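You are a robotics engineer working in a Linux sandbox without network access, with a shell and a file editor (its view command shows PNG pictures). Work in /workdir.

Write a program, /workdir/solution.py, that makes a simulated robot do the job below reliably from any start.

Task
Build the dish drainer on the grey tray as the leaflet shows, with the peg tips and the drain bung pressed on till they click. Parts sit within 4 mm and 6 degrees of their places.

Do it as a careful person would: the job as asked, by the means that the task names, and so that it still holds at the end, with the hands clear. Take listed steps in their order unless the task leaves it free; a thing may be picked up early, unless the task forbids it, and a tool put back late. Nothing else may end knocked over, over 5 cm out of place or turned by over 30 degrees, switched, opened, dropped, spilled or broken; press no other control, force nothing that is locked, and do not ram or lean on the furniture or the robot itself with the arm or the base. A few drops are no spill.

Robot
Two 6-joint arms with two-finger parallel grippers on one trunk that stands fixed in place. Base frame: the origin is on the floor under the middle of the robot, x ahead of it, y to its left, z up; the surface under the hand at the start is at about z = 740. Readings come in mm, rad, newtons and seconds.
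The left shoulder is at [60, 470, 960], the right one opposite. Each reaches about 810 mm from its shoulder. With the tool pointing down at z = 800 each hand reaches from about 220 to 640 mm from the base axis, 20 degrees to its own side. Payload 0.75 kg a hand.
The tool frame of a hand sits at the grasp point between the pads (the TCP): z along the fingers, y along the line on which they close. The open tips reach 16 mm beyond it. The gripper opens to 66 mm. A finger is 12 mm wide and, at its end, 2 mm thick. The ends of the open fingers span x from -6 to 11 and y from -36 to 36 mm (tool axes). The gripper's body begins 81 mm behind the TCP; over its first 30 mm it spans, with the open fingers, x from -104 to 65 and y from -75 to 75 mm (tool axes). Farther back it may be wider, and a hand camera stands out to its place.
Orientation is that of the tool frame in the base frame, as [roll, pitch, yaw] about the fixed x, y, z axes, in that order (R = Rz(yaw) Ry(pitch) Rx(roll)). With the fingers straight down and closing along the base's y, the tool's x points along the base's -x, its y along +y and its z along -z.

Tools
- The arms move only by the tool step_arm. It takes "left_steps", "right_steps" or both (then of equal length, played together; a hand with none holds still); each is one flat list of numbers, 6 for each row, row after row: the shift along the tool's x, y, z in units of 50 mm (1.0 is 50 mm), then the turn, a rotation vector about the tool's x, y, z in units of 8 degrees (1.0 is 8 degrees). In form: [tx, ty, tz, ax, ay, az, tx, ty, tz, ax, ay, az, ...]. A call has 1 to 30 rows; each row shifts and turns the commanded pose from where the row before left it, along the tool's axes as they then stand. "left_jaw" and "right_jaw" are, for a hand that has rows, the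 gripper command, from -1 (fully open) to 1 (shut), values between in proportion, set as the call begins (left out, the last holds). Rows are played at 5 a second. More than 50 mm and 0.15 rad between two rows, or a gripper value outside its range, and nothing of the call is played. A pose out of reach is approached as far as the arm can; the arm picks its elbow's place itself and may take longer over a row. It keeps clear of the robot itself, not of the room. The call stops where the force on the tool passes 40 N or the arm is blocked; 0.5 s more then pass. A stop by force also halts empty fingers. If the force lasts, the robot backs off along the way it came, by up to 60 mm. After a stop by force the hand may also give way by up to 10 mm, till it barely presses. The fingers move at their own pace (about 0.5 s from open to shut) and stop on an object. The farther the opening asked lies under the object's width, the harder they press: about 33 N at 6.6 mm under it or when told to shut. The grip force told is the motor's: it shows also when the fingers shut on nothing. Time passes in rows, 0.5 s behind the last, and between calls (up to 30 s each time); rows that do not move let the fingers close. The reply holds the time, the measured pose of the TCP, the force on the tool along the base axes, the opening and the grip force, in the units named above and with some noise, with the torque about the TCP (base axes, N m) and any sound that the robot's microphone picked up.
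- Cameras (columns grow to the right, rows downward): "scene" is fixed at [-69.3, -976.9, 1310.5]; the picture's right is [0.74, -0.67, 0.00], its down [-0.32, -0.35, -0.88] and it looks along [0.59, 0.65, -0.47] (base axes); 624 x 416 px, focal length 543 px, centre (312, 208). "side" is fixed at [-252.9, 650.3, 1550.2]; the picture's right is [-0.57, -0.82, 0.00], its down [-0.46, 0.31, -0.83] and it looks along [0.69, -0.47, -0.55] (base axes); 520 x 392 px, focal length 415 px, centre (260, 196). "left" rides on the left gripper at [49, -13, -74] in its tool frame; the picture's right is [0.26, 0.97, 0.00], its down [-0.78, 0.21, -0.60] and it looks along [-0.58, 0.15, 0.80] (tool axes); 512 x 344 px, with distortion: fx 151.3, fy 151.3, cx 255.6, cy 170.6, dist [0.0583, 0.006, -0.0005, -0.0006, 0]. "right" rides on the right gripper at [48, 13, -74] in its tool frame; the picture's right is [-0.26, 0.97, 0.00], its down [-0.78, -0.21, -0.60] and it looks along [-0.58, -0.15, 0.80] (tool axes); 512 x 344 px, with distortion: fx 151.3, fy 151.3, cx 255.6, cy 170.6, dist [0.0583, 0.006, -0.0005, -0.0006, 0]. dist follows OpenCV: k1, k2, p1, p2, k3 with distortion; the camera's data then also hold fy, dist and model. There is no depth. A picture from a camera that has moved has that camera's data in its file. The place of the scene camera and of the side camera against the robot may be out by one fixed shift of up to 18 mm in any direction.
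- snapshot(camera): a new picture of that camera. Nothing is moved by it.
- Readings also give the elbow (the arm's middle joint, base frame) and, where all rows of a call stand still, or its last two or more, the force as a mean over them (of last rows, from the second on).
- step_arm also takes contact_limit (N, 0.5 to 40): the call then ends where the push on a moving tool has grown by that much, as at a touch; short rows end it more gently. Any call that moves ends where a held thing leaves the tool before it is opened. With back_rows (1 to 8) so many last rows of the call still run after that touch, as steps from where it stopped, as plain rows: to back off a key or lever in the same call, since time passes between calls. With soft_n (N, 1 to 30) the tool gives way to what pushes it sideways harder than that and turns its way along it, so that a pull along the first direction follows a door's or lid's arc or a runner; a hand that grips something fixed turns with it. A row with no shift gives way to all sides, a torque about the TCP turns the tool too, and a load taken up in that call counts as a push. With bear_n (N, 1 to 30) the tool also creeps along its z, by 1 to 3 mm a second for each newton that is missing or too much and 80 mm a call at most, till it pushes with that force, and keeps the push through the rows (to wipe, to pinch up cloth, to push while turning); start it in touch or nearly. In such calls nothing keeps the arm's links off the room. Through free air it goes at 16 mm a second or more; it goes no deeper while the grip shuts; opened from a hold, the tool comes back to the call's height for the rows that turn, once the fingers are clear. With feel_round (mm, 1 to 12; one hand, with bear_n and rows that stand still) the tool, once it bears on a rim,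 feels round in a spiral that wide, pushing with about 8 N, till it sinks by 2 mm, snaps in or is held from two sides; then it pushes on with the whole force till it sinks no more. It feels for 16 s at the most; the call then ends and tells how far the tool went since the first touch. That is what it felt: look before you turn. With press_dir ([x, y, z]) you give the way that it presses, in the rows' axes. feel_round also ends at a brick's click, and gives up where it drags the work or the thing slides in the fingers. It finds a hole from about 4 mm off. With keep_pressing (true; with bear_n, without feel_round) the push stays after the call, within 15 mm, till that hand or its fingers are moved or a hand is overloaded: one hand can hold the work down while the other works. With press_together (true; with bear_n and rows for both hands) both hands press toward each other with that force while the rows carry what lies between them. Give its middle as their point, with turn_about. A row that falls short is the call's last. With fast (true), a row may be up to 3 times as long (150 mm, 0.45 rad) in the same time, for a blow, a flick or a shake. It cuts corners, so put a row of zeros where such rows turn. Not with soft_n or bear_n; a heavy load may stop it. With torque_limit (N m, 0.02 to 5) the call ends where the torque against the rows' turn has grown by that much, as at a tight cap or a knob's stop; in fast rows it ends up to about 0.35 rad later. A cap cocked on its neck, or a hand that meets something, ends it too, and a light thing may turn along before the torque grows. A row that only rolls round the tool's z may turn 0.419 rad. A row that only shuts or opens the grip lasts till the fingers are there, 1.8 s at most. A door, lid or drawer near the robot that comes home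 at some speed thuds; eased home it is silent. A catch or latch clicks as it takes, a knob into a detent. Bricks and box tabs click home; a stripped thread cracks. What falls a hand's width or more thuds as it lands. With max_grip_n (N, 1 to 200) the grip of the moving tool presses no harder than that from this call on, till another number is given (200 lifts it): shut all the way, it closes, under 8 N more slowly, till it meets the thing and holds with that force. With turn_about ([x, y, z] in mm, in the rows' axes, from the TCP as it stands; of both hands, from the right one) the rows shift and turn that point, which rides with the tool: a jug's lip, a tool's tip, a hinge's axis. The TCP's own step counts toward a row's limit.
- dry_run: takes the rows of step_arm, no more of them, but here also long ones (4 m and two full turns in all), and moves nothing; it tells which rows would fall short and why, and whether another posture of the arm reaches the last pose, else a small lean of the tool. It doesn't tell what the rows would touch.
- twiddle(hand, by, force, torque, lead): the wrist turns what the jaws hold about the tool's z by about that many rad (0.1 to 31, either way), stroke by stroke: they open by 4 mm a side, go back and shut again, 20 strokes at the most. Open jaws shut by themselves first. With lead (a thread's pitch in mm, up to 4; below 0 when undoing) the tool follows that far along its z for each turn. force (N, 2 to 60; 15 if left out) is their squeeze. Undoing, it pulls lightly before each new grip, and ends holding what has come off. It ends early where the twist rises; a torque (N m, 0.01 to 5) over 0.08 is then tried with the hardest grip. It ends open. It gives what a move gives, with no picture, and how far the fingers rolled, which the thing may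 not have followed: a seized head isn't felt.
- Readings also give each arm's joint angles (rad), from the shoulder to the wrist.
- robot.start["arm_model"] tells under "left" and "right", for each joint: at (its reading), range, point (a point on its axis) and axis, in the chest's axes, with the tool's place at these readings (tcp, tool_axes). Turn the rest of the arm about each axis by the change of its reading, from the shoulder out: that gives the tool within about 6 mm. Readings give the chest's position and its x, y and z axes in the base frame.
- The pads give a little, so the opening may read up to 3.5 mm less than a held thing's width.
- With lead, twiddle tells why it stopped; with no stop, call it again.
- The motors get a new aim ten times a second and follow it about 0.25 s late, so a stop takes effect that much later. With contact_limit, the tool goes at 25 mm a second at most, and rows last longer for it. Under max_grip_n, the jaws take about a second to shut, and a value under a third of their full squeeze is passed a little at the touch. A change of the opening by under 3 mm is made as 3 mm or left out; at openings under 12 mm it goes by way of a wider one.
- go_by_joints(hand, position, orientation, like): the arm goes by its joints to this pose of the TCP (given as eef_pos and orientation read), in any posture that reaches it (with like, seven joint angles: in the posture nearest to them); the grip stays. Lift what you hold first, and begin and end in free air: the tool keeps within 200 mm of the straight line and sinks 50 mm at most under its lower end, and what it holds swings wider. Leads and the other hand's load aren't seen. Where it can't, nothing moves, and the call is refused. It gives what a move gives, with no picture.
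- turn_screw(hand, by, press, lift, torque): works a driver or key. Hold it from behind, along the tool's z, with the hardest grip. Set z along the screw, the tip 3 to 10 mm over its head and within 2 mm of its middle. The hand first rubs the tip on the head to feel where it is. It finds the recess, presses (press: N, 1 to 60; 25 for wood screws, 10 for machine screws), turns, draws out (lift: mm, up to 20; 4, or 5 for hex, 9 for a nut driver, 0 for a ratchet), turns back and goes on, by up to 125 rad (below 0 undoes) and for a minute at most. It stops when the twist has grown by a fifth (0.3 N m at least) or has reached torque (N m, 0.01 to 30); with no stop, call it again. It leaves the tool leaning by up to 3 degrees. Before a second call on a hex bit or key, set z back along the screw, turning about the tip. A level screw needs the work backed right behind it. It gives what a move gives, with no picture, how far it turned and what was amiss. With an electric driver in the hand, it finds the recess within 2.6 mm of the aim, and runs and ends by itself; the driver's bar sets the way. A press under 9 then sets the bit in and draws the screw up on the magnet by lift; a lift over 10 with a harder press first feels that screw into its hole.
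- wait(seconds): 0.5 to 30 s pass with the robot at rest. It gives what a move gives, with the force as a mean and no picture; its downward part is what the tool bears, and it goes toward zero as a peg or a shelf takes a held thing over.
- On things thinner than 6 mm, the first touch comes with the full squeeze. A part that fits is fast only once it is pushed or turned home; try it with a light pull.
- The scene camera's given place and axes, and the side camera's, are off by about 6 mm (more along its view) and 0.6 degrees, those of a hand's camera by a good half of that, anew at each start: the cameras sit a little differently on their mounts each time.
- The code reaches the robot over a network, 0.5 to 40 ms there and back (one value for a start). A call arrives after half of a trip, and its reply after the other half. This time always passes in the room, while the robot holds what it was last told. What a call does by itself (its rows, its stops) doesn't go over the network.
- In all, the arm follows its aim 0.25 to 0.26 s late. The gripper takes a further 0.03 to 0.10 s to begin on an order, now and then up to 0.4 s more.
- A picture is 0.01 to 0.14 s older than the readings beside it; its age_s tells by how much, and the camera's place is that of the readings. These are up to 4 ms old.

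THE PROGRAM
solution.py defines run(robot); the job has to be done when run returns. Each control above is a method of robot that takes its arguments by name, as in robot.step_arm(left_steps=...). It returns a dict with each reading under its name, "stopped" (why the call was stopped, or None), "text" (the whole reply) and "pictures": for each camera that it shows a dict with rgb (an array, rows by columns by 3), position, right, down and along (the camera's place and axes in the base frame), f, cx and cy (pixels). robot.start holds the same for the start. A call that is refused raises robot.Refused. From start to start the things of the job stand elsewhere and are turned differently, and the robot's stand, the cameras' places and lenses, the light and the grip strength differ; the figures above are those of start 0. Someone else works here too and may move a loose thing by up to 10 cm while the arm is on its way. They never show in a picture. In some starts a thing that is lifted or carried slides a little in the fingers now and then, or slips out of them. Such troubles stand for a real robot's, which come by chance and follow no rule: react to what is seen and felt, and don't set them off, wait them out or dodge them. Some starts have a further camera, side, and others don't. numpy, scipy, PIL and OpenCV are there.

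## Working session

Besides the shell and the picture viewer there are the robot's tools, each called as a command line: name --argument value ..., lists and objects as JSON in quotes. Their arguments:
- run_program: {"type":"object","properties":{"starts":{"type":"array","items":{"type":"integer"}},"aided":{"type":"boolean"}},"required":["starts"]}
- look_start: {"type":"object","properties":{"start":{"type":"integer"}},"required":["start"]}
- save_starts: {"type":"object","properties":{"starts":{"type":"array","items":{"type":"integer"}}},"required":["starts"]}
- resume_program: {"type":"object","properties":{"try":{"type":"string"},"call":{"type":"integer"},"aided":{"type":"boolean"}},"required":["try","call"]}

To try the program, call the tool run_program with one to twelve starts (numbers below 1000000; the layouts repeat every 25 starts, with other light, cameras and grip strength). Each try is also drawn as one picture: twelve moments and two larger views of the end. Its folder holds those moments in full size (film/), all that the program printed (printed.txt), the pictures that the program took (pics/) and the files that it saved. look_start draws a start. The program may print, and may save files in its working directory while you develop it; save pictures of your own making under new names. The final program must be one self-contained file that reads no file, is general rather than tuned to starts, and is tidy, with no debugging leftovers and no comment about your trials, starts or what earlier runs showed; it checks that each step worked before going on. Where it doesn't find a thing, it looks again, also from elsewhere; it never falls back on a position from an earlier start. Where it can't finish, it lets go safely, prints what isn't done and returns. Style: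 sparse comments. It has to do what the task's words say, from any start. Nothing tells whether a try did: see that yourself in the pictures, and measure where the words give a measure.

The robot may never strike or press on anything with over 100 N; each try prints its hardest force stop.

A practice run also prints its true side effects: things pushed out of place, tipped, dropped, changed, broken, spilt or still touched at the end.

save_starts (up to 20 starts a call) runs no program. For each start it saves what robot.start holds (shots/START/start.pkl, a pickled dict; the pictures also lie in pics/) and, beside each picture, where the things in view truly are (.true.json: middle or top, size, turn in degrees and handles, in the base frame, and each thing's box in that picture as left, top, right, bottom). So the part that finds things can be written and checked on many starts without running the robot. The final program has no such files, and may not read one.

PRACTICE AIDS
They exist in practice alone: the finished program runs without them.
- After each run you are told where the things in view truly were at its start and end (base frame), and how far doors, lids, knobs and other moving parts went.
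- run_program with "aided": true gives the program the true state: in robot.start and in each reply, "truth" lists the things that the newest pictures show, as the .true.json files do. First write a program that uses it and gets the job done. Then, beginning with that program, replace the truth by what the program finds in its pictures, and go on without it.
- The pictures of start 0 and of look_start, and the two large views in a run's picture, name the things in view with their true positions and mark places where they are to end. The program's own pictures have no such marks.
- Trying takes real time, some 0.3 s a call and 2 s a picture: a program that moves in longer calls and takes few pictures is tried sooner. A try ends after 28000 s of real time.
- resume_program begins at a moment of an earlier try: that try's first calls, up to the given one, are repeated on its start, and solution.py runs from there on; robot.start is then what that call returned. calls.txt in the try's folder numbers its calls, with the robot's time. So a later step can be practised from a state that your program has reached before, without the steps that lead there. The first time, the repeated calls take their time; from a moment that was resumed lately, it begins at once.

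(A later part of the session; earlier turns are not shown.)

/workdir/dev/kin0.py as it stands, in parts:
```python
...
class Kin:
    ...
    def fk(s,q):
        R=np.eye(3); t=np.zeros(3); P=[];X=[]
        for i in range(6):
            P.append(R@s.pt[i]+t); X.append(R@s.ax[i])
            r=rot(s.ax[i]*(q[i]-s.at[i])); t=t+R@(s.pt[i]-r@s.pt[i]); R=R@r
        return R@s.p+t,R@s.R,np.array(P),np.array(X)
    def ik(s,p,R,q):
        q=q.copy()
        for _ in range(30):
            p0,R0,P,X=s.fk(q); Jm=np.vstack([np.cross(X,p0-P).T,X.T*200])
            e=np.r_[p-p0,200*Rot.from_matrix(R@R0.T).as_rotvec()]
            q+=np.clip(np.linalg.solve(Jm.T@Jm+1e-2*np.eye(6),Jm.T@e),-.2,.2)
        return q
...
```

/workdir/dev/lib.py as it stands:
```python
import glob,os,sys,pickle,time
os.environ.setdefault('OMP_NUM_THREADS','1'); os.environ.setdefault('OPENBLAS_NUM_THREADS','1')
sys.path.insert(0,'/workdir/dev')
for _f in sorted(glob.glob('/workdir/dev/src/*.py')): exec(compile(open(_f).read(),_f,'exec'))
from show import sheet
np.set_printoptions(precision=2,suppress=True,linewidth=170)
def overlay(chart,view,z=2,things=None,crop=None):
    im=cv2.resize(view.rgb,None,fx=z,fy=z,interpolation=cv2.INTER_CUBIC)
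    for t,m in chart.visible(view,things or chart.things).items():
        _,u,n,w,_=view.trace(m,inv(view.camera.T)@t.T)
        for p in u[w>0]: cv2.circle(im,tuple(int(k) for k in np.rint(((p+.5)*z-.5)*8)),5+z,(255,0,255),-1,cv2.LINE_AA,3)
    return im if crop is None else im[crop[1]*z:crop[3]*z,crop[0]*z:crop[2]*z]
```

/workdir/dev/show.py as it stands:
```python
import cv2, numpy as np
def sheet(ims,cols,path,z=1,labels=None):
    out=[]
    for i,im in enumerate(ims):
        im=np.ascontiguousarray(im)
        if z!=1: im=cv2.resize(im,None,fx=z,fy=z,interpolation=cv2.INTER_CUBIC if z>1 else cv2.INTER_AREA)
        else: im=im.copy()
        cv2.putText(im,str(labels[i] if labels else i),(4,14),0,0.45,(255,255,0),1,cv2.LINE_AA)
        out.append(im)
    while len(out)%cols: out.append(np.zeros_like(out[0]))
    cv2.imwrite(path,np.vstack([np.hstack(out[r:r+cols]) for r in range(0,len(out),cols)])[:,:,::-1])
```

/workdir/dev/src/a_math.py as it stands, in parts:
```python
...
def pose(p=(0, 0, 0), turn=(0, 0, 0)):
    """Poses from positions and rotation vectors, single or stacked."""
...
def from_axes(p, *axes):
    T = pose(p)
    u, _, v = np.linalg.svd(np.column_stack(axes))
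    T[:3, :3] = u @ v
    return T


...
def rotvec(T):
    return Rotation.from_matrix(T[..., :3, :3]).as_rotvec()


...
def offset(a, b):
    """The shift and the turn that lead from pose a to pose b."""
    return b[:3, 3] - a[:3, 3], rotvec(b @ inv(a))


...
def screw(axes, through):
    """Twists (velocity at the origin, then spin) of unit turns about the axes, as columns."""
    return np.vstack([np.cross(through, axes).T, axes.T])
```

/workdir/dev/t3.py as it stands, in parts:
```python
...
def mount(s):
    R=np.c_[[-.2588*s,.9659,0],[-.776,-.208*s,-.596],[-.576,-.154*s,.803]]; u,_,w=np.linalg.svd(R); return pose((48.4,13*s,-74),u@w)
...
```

```bash
cd /workdir/dev; cat ba.py; cat ../solution.py; cat ../shots/0/pics/000_scene.true.json 2>/dev/null | head -50; ls ../shots/0 ../shots/0/*; ls ../start0/pics ../pics
```

```text
import sys; sys.path.insert(0,'/workdir/dev')
import lib; from lib import *
import core0
G,V=pickle.load(open('dev/views2.pkl','rb'))
NAME={'drainer tray':'tray','plate hoop':'hoop','glass peg':'peg','cutlery cup':'cup','lift out strainer':'strainer','peg tip':'tip','holder':'bench'}
MOUNT={h:from_axes((48.6,12.8*s,-73.5),(-.2558*s,.9667,0),(-.7758,-.2054*s,-.5966),(-.5768,-.1526*s,.8025)) for h,s in (('right',1),('left',-1))}
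def setup():
  C=[]
  for st in (0,3,5):
    start,log=pickle.load(open(f'runs/004_start{st}/log.pkl','rb'))
    for h,sub in (('right',log[:30]),('left',log[30:42])):
        vs=[v for v in V if v.st==st and v.h==h]; mount=MOUNT[h]
        for i,l in enumerate(sub):
            old=vs[min(i,len(vs)-1)]; c=Chart(); Tc=old.T@inv(old.T0)@core0.View(l[2]).T0
            cam=Frame(c,None,Tc,[10]*3+[.03]*3); c.owners.append(cam); tool=Frame(c,cam,inv(mount),[3]*3+[.006]*3); c.owners.append(tool)
            for n,T in old.scene:
                if n=='mat': continue
                k=NAME.get(n,n); exact=k in('tray','bench') or abs(T[0,3]-470)<.1 and 'rail' in k
                if k=='hoop': T=T@pose(turn=EZ*np.pi/2)
                Thing(c,k,None,T,[.01]*3+[1e-5]*3 if exact else [.5,.5,.1,.005,.005,.01] if k in('hoop','peg') else [.5,.5,.1,1e-4,1e-4,.006])
            F=[Thing(c,'finger'+'+-'[g<0],tool,pose((0,g*l[3][h+'_width']/2,0)),[.01,.1,.01]+[1e-5]*3) for g in (1,-1)]
            for f in F: f.margin=1.5
            v=View(l[2],cam); c.v=v; c.cov0=c.cov.copy(); c.tool=tool; c.st,c.h,c.r,c.i=st,h,l[3],i
            if i==0: c.search(v,F)
            m=c.fit(v,F,keep=False,spreads=(4,3,2,1.5,1,1))
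            if i==0: mount=inv(tool.local)
            c.fit(v,keep=False,spreads=(4,3,2.5,2,1.5,1,1)); C.append(c)
  return C
def rebuild(C):
    S=lib.make_shapes()
    for c in C:
        for t in c.things: t.shape=S[t.kind]
    return S
def step(C,keys,sg):
    S=rebuild(C); alt=[]
    for k in keys:
        setattr(D,k,getattr(D,k)+.05); S2=lib.make_shapes(); setattr(D,k,getattr(D,k)-.05)
        alt.append({n:S2[n].marks for n in S if S2[n].marks.shape==S[n].marks.shape and not np.array_equal(S2[n].marks,S[n].marks)})
    H=np.eye(len(keys))*.5; b=np.zeros(len(keys))
    for c in C:
        v=c.v; n=len(c.cov); rows=[]
        for t in c.things:
            if not hasattr(t.shape,'tagged'): t.shape.tagged=np.c_[t.shape.marks,np.arange(len(t.shape.marks))]; t.shape.marks=t.shape.tagged
        for t,m in c.visible(v,c.things).items():
            if len(m)<6: continue
            rel=inv(v.camera.T)@t.T; seen,u,nr,w,tint=v.trace(m,rel); gap,q=v.nearest_edges(u,nr,tint,np.full(len(u),sg)); idx=m[:,16].astype(int)
            push=np.stack([dot(v.project(seen+e*.05)-u,nr)/.05 for e in np.eye(3)],1); Jx=np.hstack([push,np.cross(seen,push)])@c.relative_twists(v,t)
            Jg=np.stack([dot(v.trace(a[t.kind][idx],rel)[1]-u,nr)/.05 if t.kind in a else np.zeros(len(u)) for a in alt],1)
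            rows.append(np.c_[Jx,Jg,gap]*np.sqrt(w*q/(1+(gap/(.7*sg))**2)**2)[:,None])
        R=np.vstack(rows); N=R.T@R; A=inv(N[:n,:n]+inv(c.cov0)); N=N[n:,n:]-N[n:,:n]@A@N[:n,n:]; H+=N[:-1,:-1]; b+=N[:-1,-1]
    x=np.linalg.solve(H,b)
    for k,d in zip(keys,x): setattr(D,k,round(float(getattr(D,k)+1.3*d),2))
    rebuild(C)
if __name__=='__main__':
    t0=time.time(); C=setup(); print(time.time()-t0)
    keys=[k for k in vars(D) if k[0]!='_' and not k.startswith('bung') and k not in('faz','fax','pin_z','peg_top','rim_x','rim_y')]
    for sg in (2,2,1.5,1.5,1.2,1.2):
        step(C,keys,sg)
        for c in C: c.fit(c.v,keep=False,spreads=(1.5,1.2,1))
    print({k:getattr(D,k) for k in keys})
    for k in SHAPES: 
        m=[t.match for c in C for t in c.things if t.kind==k and t.shown>15]
        if m: print(k,len(m),np.percentile(m,[5,25,50,95]))
    pickle.dump([(c.st,c.h,c.r,c.v.camera.T,inv(c.tool.local),np.mean([t.match for t in c.things if t.shown>15])) for c in C],open('dev/fitted.pkl','wb'))
    sheet([overlay(C[i],C[i].v,2,crop=(60,0,480,260)) for i in (10,42+9,31,84+27)],2,'dev/v/a.png')
import numpy as np, time, pickle
from scipy.spatial.transform import Rotation as Rot
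def run(robot):
    log=[]; last={'r':robot.start}
    cmd={h:(np.array(robot.start[h+'_eef_pos']),Rot.from_euler('xyz',robot.start[h+'_orientation']).as_matrix()) for h in ('left','right')}
    t0=time.time(); print('t0',t0)
    def snap(c,tag):
        t=time.time(); r=robot.snapshot(camera=c)
        log.append((tag,c,r['pictures'][c],{k:v for k,v in last['r'].items() if k not in('pictures','text')})); print('snap',round(time.time()-t,2))
    D=np.diag([-1.,1,-1])
    def ori(yaw,tilt=0,az=0):
        a=np.radians(az)
        return Rot.from_rotvec(np.radians(tilt)*np.array([np.sin(a),-np.cos(a),0])).as_matrix()@Rot.from_euler('z',yaw,degrees=True).as_matrix()@D
    def go(h,p,R,**k):
        p=np.array(p,float); p0,R0=cmd[h]
        rv=Rot.from_matrix(R0.T@R).as_rotvec()
        n=int(max(np.linalg.norm(p-p0)/35,np.linalg.norm(rv)/0.13,1))+1
        rows=[];Rc=R0
        for i in range(n):
            rows+=list(Rc.T@(p-p0)/n/50)+list(rv/n/np.radians(8)); Rc=Rc@Rot.from_rotvec(rv/n).as_matrix()
        rows+=[0]*12
        t=time.time()
        r=robot.step_arm(**{h+'_steps':rows},**k); last['r']=r; cmd[h]=(p,R)
        p1=np.array(r[h+'_eef_pos']); R1=Rot.from_euler('xyz',r[h+'_orientation']).as_matrix()
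        print('go',h,p,p1-p,np.degrees(Rot.from_matrix(R1@R.T).as_rotvec()).round(2),r['stopped'],r[h+'_mean force'],n,round(time.time()-t,2))
    c=np.array([t['centre'] for t in robot.start['truth'] if t['name']=='drainer tray'][0]); c[2]=0
    go('left',(330,400,1050),D)
    for p,o in [((0,0,950),(0,)),((0,0,900),(0,)),((10,0,900),(0,)),((0,0,900),(0,)),((0,10,900),(0,)),((0,0,900),(0,)),((0,0,910),(0,)),((0,0,900),(0,)),
        ((0,-60,840),(0,)),((0,-60,840),(45,)),((0,-60,840),(90,)),((0,0,850),(120,)),((0,0,850),(60,)),((0,0,850),(0,)),((0,0,850),(-50,)),((0,0,850),(-100,)),((0,-100,850),(-60,)),
        ((50,-50,860),(0,30,0)),((-20,0,880),(0,40,90)),((-50,0,880),(90,40,90)),((-50,-50,880),(0,25,180)),((-100,-150,900),(0,)),((50,-250,880),(0,)),((-50,-280,840),(-30,)),((0,-250,1000),(0,))]:
        go('right',c+p,ori(*o)); snap('right',(p,o))
    go('right',(330,-400,1000),D)
    for j in [-0.5,0,0.4,0.8,1]:
        go('right',(330,-400,1000),D,right_jaw=j); snap('right','jaw')
    hp=np.mean([t['centre'] for t in robot.start['truth'] if t['name']=='plate hoop'],axis=0); hp[2]=0
    for p,o in [((-120,100,1000),(0,)),((-80,60,920),(0,)),((-30,80,900),(-30,20,-40)),((0,60,890),(-60,30,-40)),((0,30,890),(0,40,-60)),((0,110,880),(-90,40,-90)),((-100,0,930),(-90,30,-60)),((-180,0,930),(-90,)),((-200,-40,960),(-45,))]:
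        go('left',hp+p,ori(*o)); snap('left',(p,o))
    for j in [0,0.6,1]:
        go('left',hp+p,ori(*o),left_jaw=j); snap('left','jaw')
    snap('scene','end')
    print('t1',time.time())
    pickle.dump((robot.start,log),open('log.pkl','wb'))
{"time_s": 0.0, "things": [{"name": "drainer tray", "centre": [470.0, -260.0, 761.0], "size": [320.0, 220.0, 22.0], "yaw": -90.0, "tilt": 0, "foot_top_z": [750.0, 772.0], "box": [176, 192, 361, 299]}, {"name": "hoop rail", "centre": [470.0, -465.0, 761.0], "size": [230.0, 22.0, 22.0], "yaw": 0.0, "tilt": 0, "foot_top_z": [750.0, 772.0], "box": [282, 251, 390, 321]}, {"name": "hoop rail", "centre": [470.0, -521.0, 761.0], "size": [230.0, 22.0, 22.0], "yaw": 0.0, "tilt": 0, "foot_top_z": [750.0, 772.0], "box": [306, 264, 415, 340]}, {"name": "peg rail", "centre": [470.0, -579.0, 762.0], "size": [260.0, 26.0, 24.0], "yaw": 0.0, "tilt": 0, "foot_top_z": [750.0, 774.0], "box": [324, 274, 449, 366]}, {"name": "plate hoop", "centre": [556.0, 135.0, 800.0], "size": [6.0, 103.0, 91.0], "yaw": -90.0, "tilt": 0, "foot_top_z": [754.0, 845.0], "box": [175, 130, 213, 156]}, {"name": "plate hoop", "centre": [556.0, 101.0, 800.0], "size": [6.0, 103.0, 91.0], "yaw": -90.0, "tilt": 0, "foot_top_z": [754.0, 845.0], "box": [182, 133, 220, 170]}, {"name": "plate hoop", "centre": [556.0, 67.0, 800.0], "size": [6.0, 103.0, 91.0], "yaw": -90.0, "tilt": 0, "foot_top_z": [754.0, 845.0], "box": [190, 137, 228, 174]}, {"name": "plate hoop", "centre": [556.0, 33.0, 800.0], "size": [6.0, 103.0, 91.0], "yaw": -90.0, "tilt": 0, "foot_top_z": [754.0, 845.0], "box": [198, 141, 236, 179]}, {"name": "plate hoop", "centre": [556.0, -1.0, 800.0], "size": [6.0, 103.0, 91.0], "yaw": -90.0, "tilt": 0, "foot_top_z": [754.0, 845.0], "box": [206, 145, 245, 184]}, {"name":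 "plate hoop", "centre": [556.0, -35.0, 800.0], "size": [6.0, 103.0, 91.0], "yaw": -90.0, "tilt": 0, "foot_top_z": [754.0, 845.0], "box": [214, 149, 253, 189]}, {"name": "glass peg", "centre": [430.0, 115.0, 813.0], "size": [12.0, 12.0, 118.0], "yaw": -90.0, "tilt": 0, "foot_top_z": [754.0, 872.0], "box": [145, 135, 156, 178]}, {"name": "glass peg", "centre": [430.0, 50.0, 813.0], "size": [12.0, 12.0, 118.0], "yaw": -90.0, "tilt": 0, "foot_top_z": [754.0, 872.0], "box": [159, 143, 170, 187]}, {"name": "glass peg", "centre": [430.0, -15.0, 813.0], "size": [12.0, 12.0, 118.0], "yaw": -90.0, "tilt": 0, "foot_top_z": [754.0, 872.0], "box": [173, 152, 184, 197]}, {"name": "cutlery cup", "centre": [625.0, -664.0, 786.0], "size": [56.0, 56.0, 72.0], "yaw": 60.0, "tilt": 0, "foot_top_z": [750.0, 822.0], "box": [476, 259, 520, 316]}, {"name": "lift out strainer", "centre": [482.0, -671.0, 795.0], "size": [48.0, 48.0, 90.0], "yaw": 29.0, "tilt": 0, "foot_top_z": [750.0, 840.0], "box": [428, 297, 462, 360]}, {"name": "peg tip", "centre": [384.0, -56.0, 759.0], "size": [20.0, 20.0, 18.0], "yaw": -99.0, "tilt": 0, "foot_top_z": [750.0, 768.0], "box": [168, 209, 178, 220]}]}../shots/0/start.pkl

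../shots/0:
pics
start.pkl

../shots/0/pics:
000_left.json
000_left.png
000_left.true.json
000_right.json
000_right.png
000_right.true.json
000_scene.json
000_scene.png
000_scene.true.json
000_side.json
000_side.png
000_side.true.json
../pics:

../start0/pics:
000_left.json
000_left.png
000_right.json
000_right.png
000_scene.json
000_scene.png
000_side.json
000_side.png
```

View /workdir/start0/pics/000_scene.png

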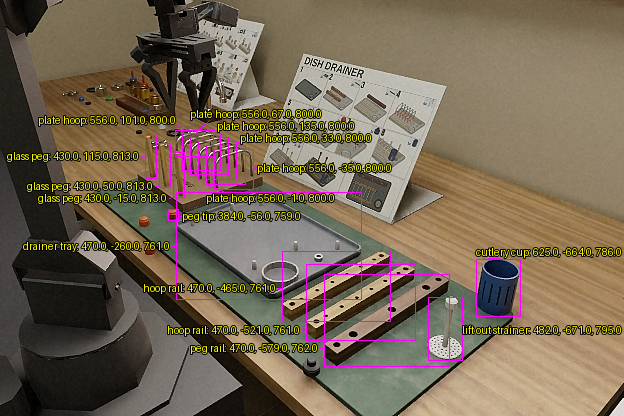

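View /workdir/start0/pics/000_right.png

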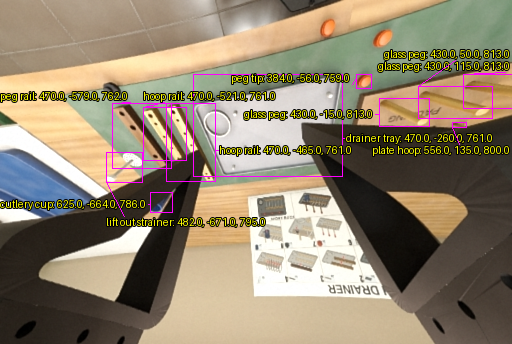

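```bash
cd /workdir; cat > dev/k1.py <<'EOF'
import sys; sys.path.insert(0,'/workdir/dev')
from lib import *
from kin0 import Kin,J
from scipy.optimize import least_squares
F=pickle.load(open('dev/fitted.pkl','rb'))
MOUNT={h:from_axes((48.6,12.8*s,-73.5),(-.2558*s,.9667,0),(-.7758,-.2054*s,-.5966),(-.5768,-.1526*s,.8025)) for h,s in (('right',1),('left',-1))}
S={st:pickle.load(open(f'runs/004_start{st}/log.pkl','rb'))[0] for st in (0,3,5)}
def grav(K,q):
    p,R,P,X=K.fk(q)
    pts=[((P[1]+P[2])/2,1.0,2),((P[2]+P[4])/2,0.8,4),((P[4]*0.5+p*.5),1.0,6)]
    return np.array([sum(m*9.81e-3*np.cross(c-P[i],-EZ)@X[i] for c,m,n in pts if i<n) for i in range(6)])
for st in (0,3,5):
  for h in ('right','left'):
    K=Kin(S[st],h); D_=[f for f in F if f[0]==st and f[1]==h]
    if h=='right': D_=D_[:26]
    else: D_=D_[:9]
    Q=[];
    for f in D_:
        r=f[2]; Q.append(K.ik(np.array(r[h+'_eef_pos']),Rotation.from_euler('xyz',r[h+'_orientation']).as_matrix(),np.array(r[h+'_joint angles'])[J]))
    Q=np.array(Q); G=np.array([grav(K,q) for q in Q]); dq=np.sign(np.diff(Q,axis=0,prepend=Q[:1]))
    m=np.array([f[4] for f in D_]); mount=m[0].copy(); mount[:3,3]=np.median(m[:,:3,3],0)
    print(st,h,'mount',offset(MOUNT[h],mount)[0],offset(MOUNT[h],mount)[1]/DEG,'sd',m[:,:3,3].std(0))
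    def res(x,mode):
        out=[]
        for f,q,g,d in zip(D_,Q,G,dq):
            qq=q+x[:6]*1e-3+(x[18:24]*g*1e-3 if mode>0 else 0)+(x[24:30]*d*1e-3 if mode>1 else 0)
            p,R,_,_=K.fk(qq); T=np.eye(4);T[:3,:3]=R;T[:3,3]=p
            T=pose(x[12:15],x[15:18]*1e-3)@T@pose(x[6:9],x[9:12]*1e-3)@mount
            a,b=offset(T,f[3]); out.append(np.r_[a,b*200]*(1 if f[5]>.5 else .1))
        return np.array(out)
    for mode in (0,1,2):
        pri=np.r_[[50]*6,[1.]*3,[6]*3,[.5,.5,.5],[.1,.1,.5],[10]*6,[5]*6]
        s=least_squares(lambda x:np.r_[res(x,mode).ravel(),.5*x/pri],np.zeros(30),loss='soft_l1',f_scale=.7)
        r=res(s.x,mode); x=s.x
        print('  ',mode,'rms',np.sqrt(np.median(r**2,0))*1.48,'off',x[:6].round(0),'m',x[6:12].round(1),'flex',x[18:24].round(1) if mode else '', x[24:30].round(1) if mode>1 else '')
EOF
python dev/k1.py
```

```text
0 right mount [-3.791  3.536  0.248] [ 0.449 -0.813  0.358] sd [0.095 0.305 0.492]
   0 rms [0.314 0.295 0.173 0.293 0.321 0.286] off [ 22.   1.   2. -69. -27. -52.] m [ 1.2  0.1  1.3 -7.4 12.2 -0.6] flex  
   1 rms [0.303 0.319 0.175 0.267 0.301 0.28 ] off [ 23.  -7.   6. -69. -27. -51.] m [ 1.2  0.1  1.3 -7.5 12.4 -0.6] flex [-0.   0.8 -0.9 -0.3  1.   0. ] 
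   2 rms [0.316 0.346 0.138 0.241 0.284 0.285] off [ 23.  -7.   6. -69. -27. -51.] m [ 1.2  0.   1.4 -7.4 12.4 -0.6] flex [ 0.   0.9 -0.9 -0.4  1.2  0. ] [ 0.1  0.   0.2 -0.2  0.2  0. ]
0 left mount [ 0.219 -2.803 -3.903] [-1.132 -0.162 -0.856] sd [0.121 0.079 0.068]
   0 rms [0.661 0.654 0.615 0.442 0.281 0.208] off [  9.   4.  -4. -23.   3. -51.] m [ 1.8  0.3  0.4 17.6  2.4  0.6] flex  
   1 rms [0.636 0.689 0.526 0.368 0.274 0.317] off [  9.  11.  14. -23.   3. -51.] m [ 1.9  0.3  0.1 17.6  2.5  0.6] flex [-0.  -0.6 -4.6 -2.6  2.9 -0. ] 
   2 rms [0.574 0.783 0.474 0.253 0.2   0.261] off [  9.  14.   3. -23.   3. -51.] m [ 1.9  0.2  0.2 17.9  2.4  0.6] flex [-0.  -1.  -2.  -2.7  2.  -0. ] [ 0.1  0.4 -0.2  0.2 -0.5  0.3]
3 right mount [ 4.921 -2.39  -6.466] [-0.976 -0.469 -0.334] sd [0.184 0.468 0.274]
   0 rms [0.21  0.126 0.154 0.186 0.291 0.187] off [  6.  -3.   5. -18.  -8.  32.] m [ 1.2  0.3  0.8 17.4  7.2  0.4] flex  
   1 rms [0.202 0.127 0.111 0.202 0.27  0.199] off [  6.  -6.   7. -19.  -8.  33.] m [ 1.3  0.3  0.9 17.3  7.4  0.4] flex [ 0.   0.3 -0.5 -1.9  2.6  0. ] 
   2 rms [0.265 0.211 0.093 0.146 0.311 0.185] off [  7.  -6.   8. -19.  -8.  33.] m [ 1.3  0.3  0.9 17.3  7.4  0.4] flex [ 0.   0.3 -0.5 -2.5  2.5  0. ] [ 0.1  0.1 -0.  -0.3 -0.2  0.2]
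3 left mount [-2.14  -4.015 -0.097] [-1.209 -0.457 -0.608] sd [0.192 0.208 0.304]
   0 rms [0.586 0.599 0.748 0.39  0.558 0.579] off [ -7.  -7.   9.  30. -32. -28.] m [ 2.3  0.3 -0.2 18.8  3.2  0.4] flex  
   1 rms [0.465 0.542 0.778 0.66  0.542 0.495] off [ -6.  -8.  15.  31. -32. -28.] m [ 2.2  0.4 -0.2 18.4  2.4  0.3] flex [ 0.  -0.  -1.   6.2 -2.  -0. ] 
   2 rms [0.458 0.728 0.786 0.666 0.261 0.289] off [ -5. -16.  14.  31. -35. -28.] m [ 2.3  0.6 -0.1 17.7  2.4  0.3] flex [-0.   0.4  1.   5.6  1.3 -0. ] [ 0.5 -0.3 -0.6 -0.6  1.2  2.3]
5 right mount [ 0.455 -3.524 -0.434] [-0.875 -0.558 -0.184] sd [0.744 1.371 2.174]
   0 rms [0.358 0.172 0.174 0.198 0.268 0.204] off [  0.   4.  -6.  -3.  15. -43.] m [ 1.3  0.6  0.8 10.2 13.2 -0.5] flex  
   1 rms [0.32  0.197 0.13  0.156 0.272 0.203] off [  0.   7.  -4.  -3.  14. -43.] m [ 1.3  0.5  0.7 10.3 13.3 -0.5] flex [ 0.  -0.2 -0.7 -2.9 -2.   0. ] 
   2 rms [0.313 0.208 0.157 0.148 0.279 0.199] off [  0.   6.  -4.  -3.  15. -43.] m [ 1.3  0.5  0.7 10.3 13.3 -0.5] flex [ 0.  -0.2 -0.7 -2.7 -1.7  0. ] [ 0.  -0.1  0.   0.   0.1 -0. ]
5 left mount [ 0.228 -3.184 -0.67 ] [-1.459 -0.411 -0.679] sd [0.305 0.396 0.345]
   0 rms [0.137 0.28  0.541 0.455 0.549 0.27 ] off [  8.   4.  -3. -22.  -0.  31.] m [ 1.8  0.3  0.  16.5 -1.3 -0.4] flex  
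   1 rms [0.152 0.366 0.355 0.434 0.398 0.334] off [  8.  17.   9. -22.   0.  31.] m [ 1.7  0.4  0.  16.3 -2.  -0.4] flex [-0.  -1.4 -3.3  2.4  5.1 -0. ] 
   2 rms [0.314 0.348 0.468 0.45  0.273 0.255] off [  8.  19.  -7. -21.  -0.  31.] m [ 1.8  0.6 -0.1 15.9 -1.7 -0.4] flex [ 0.  -1.5  0.5  1.5  7.9 -0. ] [-0.1 -0.3 -1.1 -0.8  0.5 -0.4]
```

```bash
cd /workdir
python - <<'EOF'
import pickle,numpy as np
np.set_printoptions(precision=4,suppress=True,linewidth=170)
for st in (0,7):
    s=pickle.load(open(f'shots/{st}/start.pkl','rb'))
    print([k for k in s])
    for h in ('left','right'):
        print(h,s['arm_model'][h])
print(s['text'][:3000])
for st in range(25):
    s=pickle.load(open(f'shots/{st}/start.pkl','rb')); print(st,s['chest position'],s['left_eef_pos'],s['left_orientation'],s['right_eef_pos'],s['right_orientation'],list(s['pictures']))
EOF
```

```text
['stopped', 'text', 'time', 'left_eef_pos', 'left_orientation', 'left_ft_force', 'left_wrist_torque', 'left_width', 'left_finger_force', 'left_joint angles', 'left_elbow', 'right_eef_pos', 'right_orientation', 'right_ft_force', 'right_wrist_torque', 'right_width', 'right_finger_force', 'right_joint angles', 'right_elbow', 'chest position', 'chest axes', 'pictures', 'arm_model']
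left {'at': [-0.55693, 0.04154, 0.0, 1.58912, -0.00052, 1.54811, -0.55536], 'range': [[-3.05433, 3.05433], [-1.81514, 1.22173], [0.0, 0.0], [0.03491, 3.10669], [-3.05433, 3.05433], [-1.8326, 2.19911], [-3.05433, 3.05433]], 'point': [[60.0, 470.0, -48.1], [60.0, 470.0, 0.0], [60.0, 470.0, 0.0], [121.1, 508.0, 297.3], [290.6, 613.6, 285.3], [375.3, 666.3, 279.3], [372.0, 664.3, 174.6]], 'axis': [[0.0, 0.0, -1.0], [-0.5286, 0.8489, 0.0], [0.0, 0.0, 0.0], [-0.5286, 0.8489, 0.0], [-0.8474, -0.5276, 0.0599], [-0.5285, 0.8489, 0.0005], [0.0319, 0.0192, 0.9993]], 'slides': [False, False, False, False, False, False, False], 'tcp': [369.0, 662.5, 79.7], 'tool_axes': [[-0.9995, -0.0021, 0.0312], [-0.0027, 0.9998, -0.0192], [-0.0311, -0.0192, -0.9993]]}
right {'at': [0.66305, -0.06912, 0.0, 1.66766, 0.00122, 1.55212, 0.66043], 'range': [[-3.05433, 3.05433], [-1.81514, 1.22173], [0.0, 0.0], [0.03491, 3.10669], [-3.05433, 3.05433], [-1.8326, 2.19911], [-3.05433, 3.05433]], 'point': [[60.0, -470.0, -48.0], [60.0, -470.0, 0.0], [60.0, -470.0, 0.0], [90.5, -446.2, 303.4], [248.0, -323.1, 297.8], [326.8, -261.6, 295.1], [326.0, -262.1, 190.3]], 'axis': [[0.0, 0.0, 1.0], [-0.6155, 0.7881, 0.0], [0.0, 0.0, 0.0], [-0.6155, 0.7881, 0.0], [0.7878, 0.6153, -0.0278], [-0.6155, 0.7882, 0.0012], [-0.0079, -0.0047, -1.0]], 'slides': [False, False, False, False, False, False, False], 'tcp': [325.3, -262.5, 95.3], 'tool_axes': [[-1.0, -0.0018, 0.0071], [-0.0018, 1.0, -0.0046], [-0.0071, -0.0047, -1.0]]}
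['stopped', 'text', 'time', 'left_eef_pos', 'left_orientation', 'left_ft_force', 'left_wrist_torque', 'left_width', 'left_finger_force', 'left_joint angles', 'left_elbow', 'right_eef_pos', 'right_orientation', 'right_ft_force', 'right_wrist_torque', 'right_width', 'right_finger_force', 'right_joint angles', 'right_elbow', 'chest position', 'chest axes', 'pictures', 'arm_model']
left {'at': [0.92276, 0.37594, 0.0, 1.23482, 0.00122, 1.54619, 0.91944], 'range': [[-3.05433, 3.05433], [-1.81514, 1.22173], [0.0, 0.0], [0.03491, 3.10669], [-3.05433, 3.05433], [-1.8326, 2.19911], [-3.05433, 3.05433]], 'point': [[60.0, 470.0, -48.0], [60.0, 470.0, 0.0], [60.0, 470.0, 0.0], [159.9, 338.0, 257.2], [280.6, 178.7, 249.2], [340.9, 99.0, 245.2], [339.8, 100.2, 140.5]], 'axis': [[0.0, 0.0, -1.0], [0.7973, 0.6036, 0.0], [0.0, 0.0, 0.0], [0.7973, 0.6036, 0.0], [-0.6031, 0.7966, 0.0399], [0.7973, 0.6036, -0.0013], [0.0103, -0.0115, 0.9999]], 'slides': [False, False, False, False, False, False, False], 'tcp': [338.9, 101.3, 45.5], 'tool_axes': [[-1.0, 0.0024, 0.0096], [0.0025, 0.9999, 0.0114], [-0.0095, 0.0115, -0.9999]]}
right {'at': [0.87284, 0.09983, 0.0, 1.39836, -0.00192, 1.65318, 0.87144], 'range': [[-3.05433, 3.05433], [-1.81514, 1.22173], [0.0, 0.0], [0.03491, 3.10669], [-3.05433, 3.05433], [-1.8326, 2.19911], [-3.05433, 3.05433]], 'point': [[60.0, -470.0, -48.1], [60.0, -470.0, 0.0], [60.0, -470.0, 0.0], [117.3, -401.7, 292.6], [245.5, -248.9, 307.1], [309.6, -172.5, 314.3], [309.1, -173.4, 209.6]], 'axis': [[0.0, 0.0, 1.0], [-0.7661, 0.6427, 0.0], [0.0, 0.0, 0.0], [-0.7661, 0.6427, 0.0], [0.641, 0.7641, 0.0725], [-0.766, 0.6428, -0.0018], [-0.0049, -0.0087, -1.0]], 'slides': [False, False, False, False, False, False, False], 'tcp': [308.7, -174.2, 114.6], 'tool_axes': [[-1.0, -0.0005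, 0.0042], [-0.0005, 1.0, -0.0087], [-0.0041, -0.0087, -1.0]]}
time: 0.0
left_eef_pos: [339.0, 101.4, 1005.4]
left_orientation: [3.129, -0.009, 3.14]
left_ft_force: [0.3, -0.8, -0.1]
left_wrist_torque: [-0.01, 0.02, 0.01]
left_width: 66.0
left_finger_force: 0.2
left_joint angles: [0.923, 0.375, 0.0, 1.234, 0.002, 1.546, 0.92]
left_elbow: [159.8, 338.0, 1217.1]
right_eef_pos: [308.5, -174.2, 1074.6]
right_orientation: [-3.133, -0.003, -3.142]
right_ft_force: [-0.7, 0.4, 0.4]
right_wrist_torque: [-0.01, 0.0, -0.01]
right_width: 66.0
right_finger_force: 0.1
right_joint angles: [0.873, 0.099, 0.0, 1.398, -0.002, 1.653, 0.871]
right_elbow: [116.9, -401.9, 1253.0]
chest position: [-0.2, -0.1, 960.0]
chest axes: [[1.0, 0.0, 0.0], [0.0, 1.0, 0.0], [0.0, 0.0, 1.0]]
0 [-0.0, -0.1, 960.0] [369.1, 662.5, 1039.8] [-3.122, -0.031, -3.14] [325.2, -262.5, 1055.4] [-3.137, -0.007, -3.14] ['scene', 'right', 'left', 'side']
1 [0.0, 0.1, 959.8] [308.4, 173.8, 1062.8] [3.133, -0.007, 3.14] [329.2, -130.0, 1037.2] [-3.131, -0.009, -3.14] ['scene', 'right', 'left', 'side']
2 [-0.1, 0.1, 960.0] [337.6, 107.5, 1026.3] [3.13, -0.009, 3.141] [371.2, -285.2, 1065.6] [-3.135, -0.007, -3.14] ['scene', 'right', 'left', 'side']
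3 [0.0, 0.2, 960.0] [341.2, 95.4, 1030.5] [3.131, -0.007, 3.14] [439.4, -316.0, 985.8] [-3.14, -0.009, -3.14] ['scene', 'right', 'left', 'side']
4 [0.1, 0.1, 960.0] [328.7, 131.0, 1040.2] [3.131, -0.009, 3.14] [306.8, -176.6, 1081.5] [-3.132, -0.005, 3.142] ['scene', 'right', 'left', 'side']
5 [-0.1, -0.1, 960.0] [347.5, 692.9, 1048.6] [-3.12, -0.03, -3.14] [353.5, -223.5, 1021.2] [-3.134, -0.007, -3.138] ['scene', 'right', 'left', 'side']
6 [-0.1, 0.1, 960.0] [407.0, 259.5, 1050.4] [3.135, -0.009, 3.141] [345.9, -74.6, 1008.7] [-3.131, -0.007, -3.14] ['scene', 'right', 'left', 'side']
7 [-0.2, -0.1, 960.0] [339.0, 101.4, 1005.4] [3.129, -0.009, 3.14] [308.5, -174.2, 1074.6] [-3.133, -0.003, -3.142] ['scene', 'right', 'left', 'side']
8 [-0.0, -0.0, 960.0] [354.4, 222.4, 1054.9] [3.136, -0.009, 3.14] [333.6, -117.1, 985.4] [-3.133, -0.007, -3.141] ['scene', 'right', 'left', 'side']
9 [-0.1, -0.2, 960.0] [332.1, 712.2, 1053.8] [-3.119, -0.026, -3.142] [325.7, -139.2, 1012.0] [-3.131, -0.007, -3.14] ['scene', 'right', 'left', 'side']
10 [0.0, -0.1, 959.8] [279.6, 77.6, 1073.4] [3.129, -0.005, 3.142] [312.8, -165.4, 1057.4] [-3.135, -0.008, -3.14] ['scene', 'right', 'left', 'side']
11 [0.1, 0.0, 959.9] [390.1, 259.4, 1057.1] [3.136, -0.009, -3.142] [332.3, -121.1, 1007.4] [-3.133, -0.009, 3.141] ['scene', 'right', 'left', 'side']
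12 [0.0, -0.1, 960.0] [340.1, 100.1, 1042.7] [3.129, -0.009, -3.141] [343.9, -238.5, 1066.1] [-3.133, -0.008, -3.141] ['scene', 'right', 'left', 'side']
13 [-0.0, -0.0, 959.8] [311.7, 168.1, 1083.7] [3.133, -0.009, 3.14] [395.1, -201.0, 984.2] [-3.135, -0.009, 3.141] ['scene', 'right', 'left', 'side']
14 [0.1, 0.0, 960.0] [330.7, 126.3, 1020.0] [3.133, -0.009, 3.141] [359.6, -213.5, 1061.0] [-3.134, -0.009, -3.142] ['scene', 'right', 'left', 'side']
15 [-0.1, 0.1, 960.0] [389.2, 617.5, 945.6] [-3.129, -0.033, 3.141] [405.0, -356.4, 1072.5] [-3.138, -0.01, -3.141] ['scene', 'right', 'left', 'side']
16 [-0.1, -0.0, 960.2] [285.9, 50.6, 1074.9] [3.131, -0.005, 3.14] [473.6, -364.6, 987.4] [-3.138, -0.009, -3.14] ['scene', 'right', 'left', 'side']
17 [-0.0, 0.0, 959.9] [339.4, 100.4, 1040.4] [3.131, -0.008, 3.14] [371.1, -193.7, 1026.3] [-3.135, -0.005, -3.138] ['scene', 'right', 'left', 'side']
18 [-0.0, 0.0, 960.1] [278.8, 81.1, 1080.4] [3.129, -0.005, -3.142] [319.4, -154.1, 1055.9] [-3.136, -0.006, -3.14] ['scene', 'right', 'left', 'side']
19 [-0.1, -0.1, 960.0] [305.2, 181.3, 1081.4] [3.133, -0.007, -3.14] [350.5, -50.3, 993.0] [-3.128, -0.007, -3.14] ['scene', 'right', 'left', 'side']
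20 [0.0, -0.0, 959.9] [354.2, 682.8, 1023.0] [-3.119, -0.031, -3.14] [351.9, -226.0, 1047.1] [-3.135, -0.007, 3.141] ['scene', 'right', 'left', 'side']
21 [0.3, 0.1, 960.1] [324.4, 142.2, 1050.2] [3.131, -0.007, -3.141] [400.6, -118.4, 958.4] [-3.131, -0.008, -3.14] ['scene', 'right', 'left', 'side']
22 [-0.2, -0.1, 960.0] [348.2, 64.9, 1035.6] [3.129, -0.009, 3.142] [360.5, -212.1, 1007.5] [-3.133, -0.009, -3.14] ['scene', 'right', 'left', 'side']
23 [-0.1, -0.1, 959.9] [312.8, 727.7, 948.4] [-3.119, -0.025, -3.14] [269.4, -106.6, 1078.3] [-3.131, -0.005, -3.14] ['scene', 'right', 'left', 'side']
24 [0.1, -0.1, 959.8] [282.2, 69.9, 1081.7] [3.129, -0.005, -3.14] [422.2, -278.4, 1022.2] [-3.135, -0.009, -3.14] ['scene', 'right', 'left', 'side']
```

```bash
cd /workdir; cat > dev/src/d_links.py <<'EOF'
JOINTS = [0, 1, 3, 4, 5, 6]


def about(axis, angle):
    """Stacked turns about the y axis (1) or the z axis (2)."""
    T = np.zeros(np.shape(angle) + (4, 4)) + np.eye(4)
    i, j = (axis + 1) % 3, (axis + 2) % 3
    T[..., i, i] = T[..., j, j] = np.cos(angle)
    T[..., j, i] = np.sin(angle)
    T[..., i, j] = -T[..., j, i]
    return T


def read_pose(reply, hand):
    return pose(reply[hand + '_eef_pos'], Rotation.from_euler('xyz', reply[hand + '_orientation']).as_rotvec())


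class Links:
    """An arm's geometry. Its joints turn about z, y, y, z, y and z."""

    def __init__(self, start, hand):
        model = start['arm_model'][hand]
        at, axes, limits, points = (np.array(model[key])[JOINTS] for key in ('at', 'axis', 'range', 'point'))
        shoulder, elbow, wrist = points[[1, 2, 4]]
        self.signs = np.sign([axes[0, 2], 1, 1, axes[3] @ (wrist - elbow), 1, axes[5] @ (model['tcp'] - wrist)])
        self.low, self.high = np.sort(limits * self.signs[:, None]).T
        self.shoulder = shoulder + np.round(start['chest position'], -1)
        self.upper = (elbow - shoulder) @ (about(2, at[0] * self.signs[0]) @ about(1, at[1]))[:3, :3] * [1, 0, 1]
        self.fore, self.palm = norm(wrist - elbow), norm(model['tcp'] - wrist)
        self.steps = pose([self.shoulder, 0 * EZ, self.upper, EZ * self.fore, 0 * EZ, 0 * EZ])

    def chain(self, q):
        """The frames of the six joints and of the tool."""
        frames = [np.eye(4)]
        for i, axis in enumerate((2, 1, 1, 2, 1, 2)):
            frames.append(frames[-1] @ self.steps[i] @ about(axis, q[..., i]))
        return np.stack(frames[1:] + [frames[-1] @ pose(EZ * self.palm)], -3)

    def tool(self, q):
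        return self.chain(q)[..., 6, :, :]

    def twists(self, q):
        frames = self.chain(q)
        return screw(frames[range(6), :3, (2, 1, 1, 2, 1, 2)], frames[:6, :3, 3])

    def jacobian(self, q):
        """Speed of the TCP and spin of the tool for each joint."""
        result = self.twists(q)
        result[:3] += np.cross(result[3:].T, self.tool(q)[:3, 3]).T
        return result

    def solve(self, T):
        """Joint angles for tool poses, with the elbow up; the elbow is straight where the arm falls short."""
        way = T[..., :3, 3] - T[..., :3, 2] * self.palm - self.shoulder
        length, kink = norm(self.upper), np.arctan2(self.upper[0], self.upper[2])
        bend = np.arccos(np.clip((dot(way, way) - length ** 2 - self.fore ** 2) / (2 * length * self.fore), -1, 1))
        waist = np.arctan2(way[..., 1], way[..., 0])
        lift = np.arctan2(norm(way[..., :2], axis=-1), way[..., 2]) - kink
        lift = lift - np.arctan2(self.fore * np.sin(bend), length + self.fore * np.cos(bend))
        R = about(1, -lift - bend - kink) @ about(2, -waist) @ T
        return np.stack([waist, lift, bend + kink, np.arctan2(R[..., 1, 2], R[..., 0, 2]),
                         np.arccos(np.clip(R[..., 2, 2], -1, 1)), np.arctan2(R[..., 2, 1], -R[..., 2, 0])], -1)

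    def angles(self, reply, hand):
        """The joint readings, refined by the finer reading of the pose."""
        q = np.array(reply[hand + '_joint angles'])[JOINTS] * self.signs
        weight = np.array([10] * 3 + [1500] * 3)
        miss = np.r_[offset(self.tool(q), read_pose(reply, hand))] * weight
        rows = np.vstack([self.jacobian(q) * weight[:, None], np.eye(6) * 1500])
        return q + np.linalg.lstsq(rows, np.r_[miss, np.zeros(6)], rcond=None)[0]
EOF
cat > dev/build.py <<'EOF'
import glob,sys
parts=[open(f).read().strip('\n') for f in sorted(glob.glob('/workdir/dev/src/*.py'))]
extra=[open(f).read().strip('\n') for f in sys.argv[1:]]
open('/workdir/solution.py','w').write('\n\n\n'.join(parts+extra)+'\n')
EOF
mkdir -p dev/exp; cat > dev/exp/id1.py <<'EOF'
import pickle
def run(robot):
    log=[]; L={h:Links(robot.start,h) for h in ('left','right')}; cmd={}
    def rec(tag,r): log.append((tag,{h:cmd[h].copy() for h in cmd},{k:v for k,v in r.items() if k!='pictures'}))
    def rows(h,qs):
        out=[]; T=L[h].tool(cmd[h])
        for q in qs:
            N=L[h].tool(q); d=inv(T)@N; out+=list(d[:3,3]/50)+list(rotvec(d)/(8*DEG)); T=N
        cmd[h]=q; return [float(v) for v in out]
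    def step(tag,dq,n=1,still=0):
        a={h+'_steps':rows(h,[cmd[h]+dq*min(1,(i+1)/n) for i in range(n+still)]) for h in cmd}
        rec(tag,robot.step_arm(**a))
    def wait(t): rec(('wait',t),robot.wait(seconds=t))
    DOWN=pose(turn=EY*np.pi)
    print(robot.dry_run(right_steps=[0.2,0,0,0,0,0])['text'])
    print(robot.dry_run(right_steps=[-20,0,0,0,0,0])['text'])
    for k,(p,turn) in enumerate([((330,-380,960),(0,0,0)),((480,-150,930),(0,-.3,0)),((560,-180,900),(.3,-.7,1.))]):
        for h,s in (('left',-1),('right',1)):
            T=pose(np.array(p)*[1,s,1],np.array(turn)*[s,1,s])@DOWN
            if h=='left' and k: T[1,3]+=200
            r=robot.go_by_joints(hand=h,position=[float(v) for v in T[:3,3]],orientation=[float(v) for v in Rotation.from_matrix(T[:3,:3]).as_euler('xyz')])
            cmd[h]=L[h].solve(T); rec(('gbj',h),r)
            if k==0: print(r['text'][:300])
        for t in (1,3,12): wait(t)
        S=np.array([1,-1,1,1,-1,1.])
        for a in (.005,.012,.025,.06):
            for s in (1,-1):
                step(('step',a*s),S*a*s,1 if a<.05 else 2); step('still',S*0); wait(2); wait(8)
        for s in (1,-1,1,-1):
            step(('ramp',s),S*.12*s,6,2)
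        for s in (1,1,1,-1,-1,-1):
            step(('creep',s),S*.01*s,1,1)
        wait(15)
    pickle.dump(({k:v for k,v in robot.start.items() if k!='pictures'},log),open('log.pkl','wb'))
EOF
python dev/build.py dev/exp/id1.py; python - <<'EOF'
import sys; sys.path.insert(0,'/workdir/dev')
from lib import *
for st in (0,7):
  s=pickle.load(open(f'shots/{st}/start.pkl','rb'))
  for h in ('left','right'):
    L=Links(s,h); q=L.angles(s,h); print(L.signs,L.upper,L.fore,L.palm,L.shoulder,q,(L.solve(L.tool(q))-q).round(6),offset(L.tool(q),read_pose(s,h)))
DOWN=pose(turn=EY*np.pi)
for k,(p,turn) in enumerate([((330,-380,960),(0,0,0)),((480,-150,930),(0,-.3,0)),((560,-180,900),(.3,-.7,1.))]):
    print(L.solve(pose(p,turn)@DOWN))
EOF
```

```text
[-1.  1.  1. -1.  1. -1.] [ 59.54  -0.   300.03] 300.00088333203286 199.73555016571288 [ 60. 470. 960.] [ 0.56  0.04  1.59 -0.    1.55  0.56] [ 0. -0.  0. -0. -0.  0.] (array([-0.04, -0.01, -0.02]), array([-0., -0., -0.]))
[1. 1. 1. 1. 1. 1.] [ 59.55  -0.   300.  ] 299.97289877587275 199.80765751091724 [  60. -470.  960.] [ 0.66 -0.07  1.67  0.    1.55  0.66] [ 0. -0. -0. -0.  0.  0.] (array([0.03, 0.07, 0.02]), array([-0., -0., -0.]))
[-1.  1.  1. -1.  1. -1.] [ 59.55  -0.   300.02] 300.04333020415567 199.72325853540443 [ 60. 470. 960.] [-0.92  0.38  1.23 -0.    1.55 -0.92] [ 0.  0.  0.  0. -0.  0.] (array([-0.01,  0.01, -0.05]), array([ 0., -0.,  0.]))
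[1. 1. 1. 1. 1. 1.] [ 59.55  -0.   300.03] 299.97136530008993 199.70926368098202 [  60. -470.  960.] [ 0.87  0.1   1.4  -0.    1.65  0.87] [-0.  0. -0. -0.  0.  0.] (array([-0.09,  0.01, -0.09]), array([ 0., -0., -0.]))
[ 0.32 -0.18  2.12 -0.    1.21  0.32]
[ 0.73  0.48  1.35 -0.22  1.09  0.81]
[ 0.41  0.5   1.58  0.72  0.52 -1.18]
```

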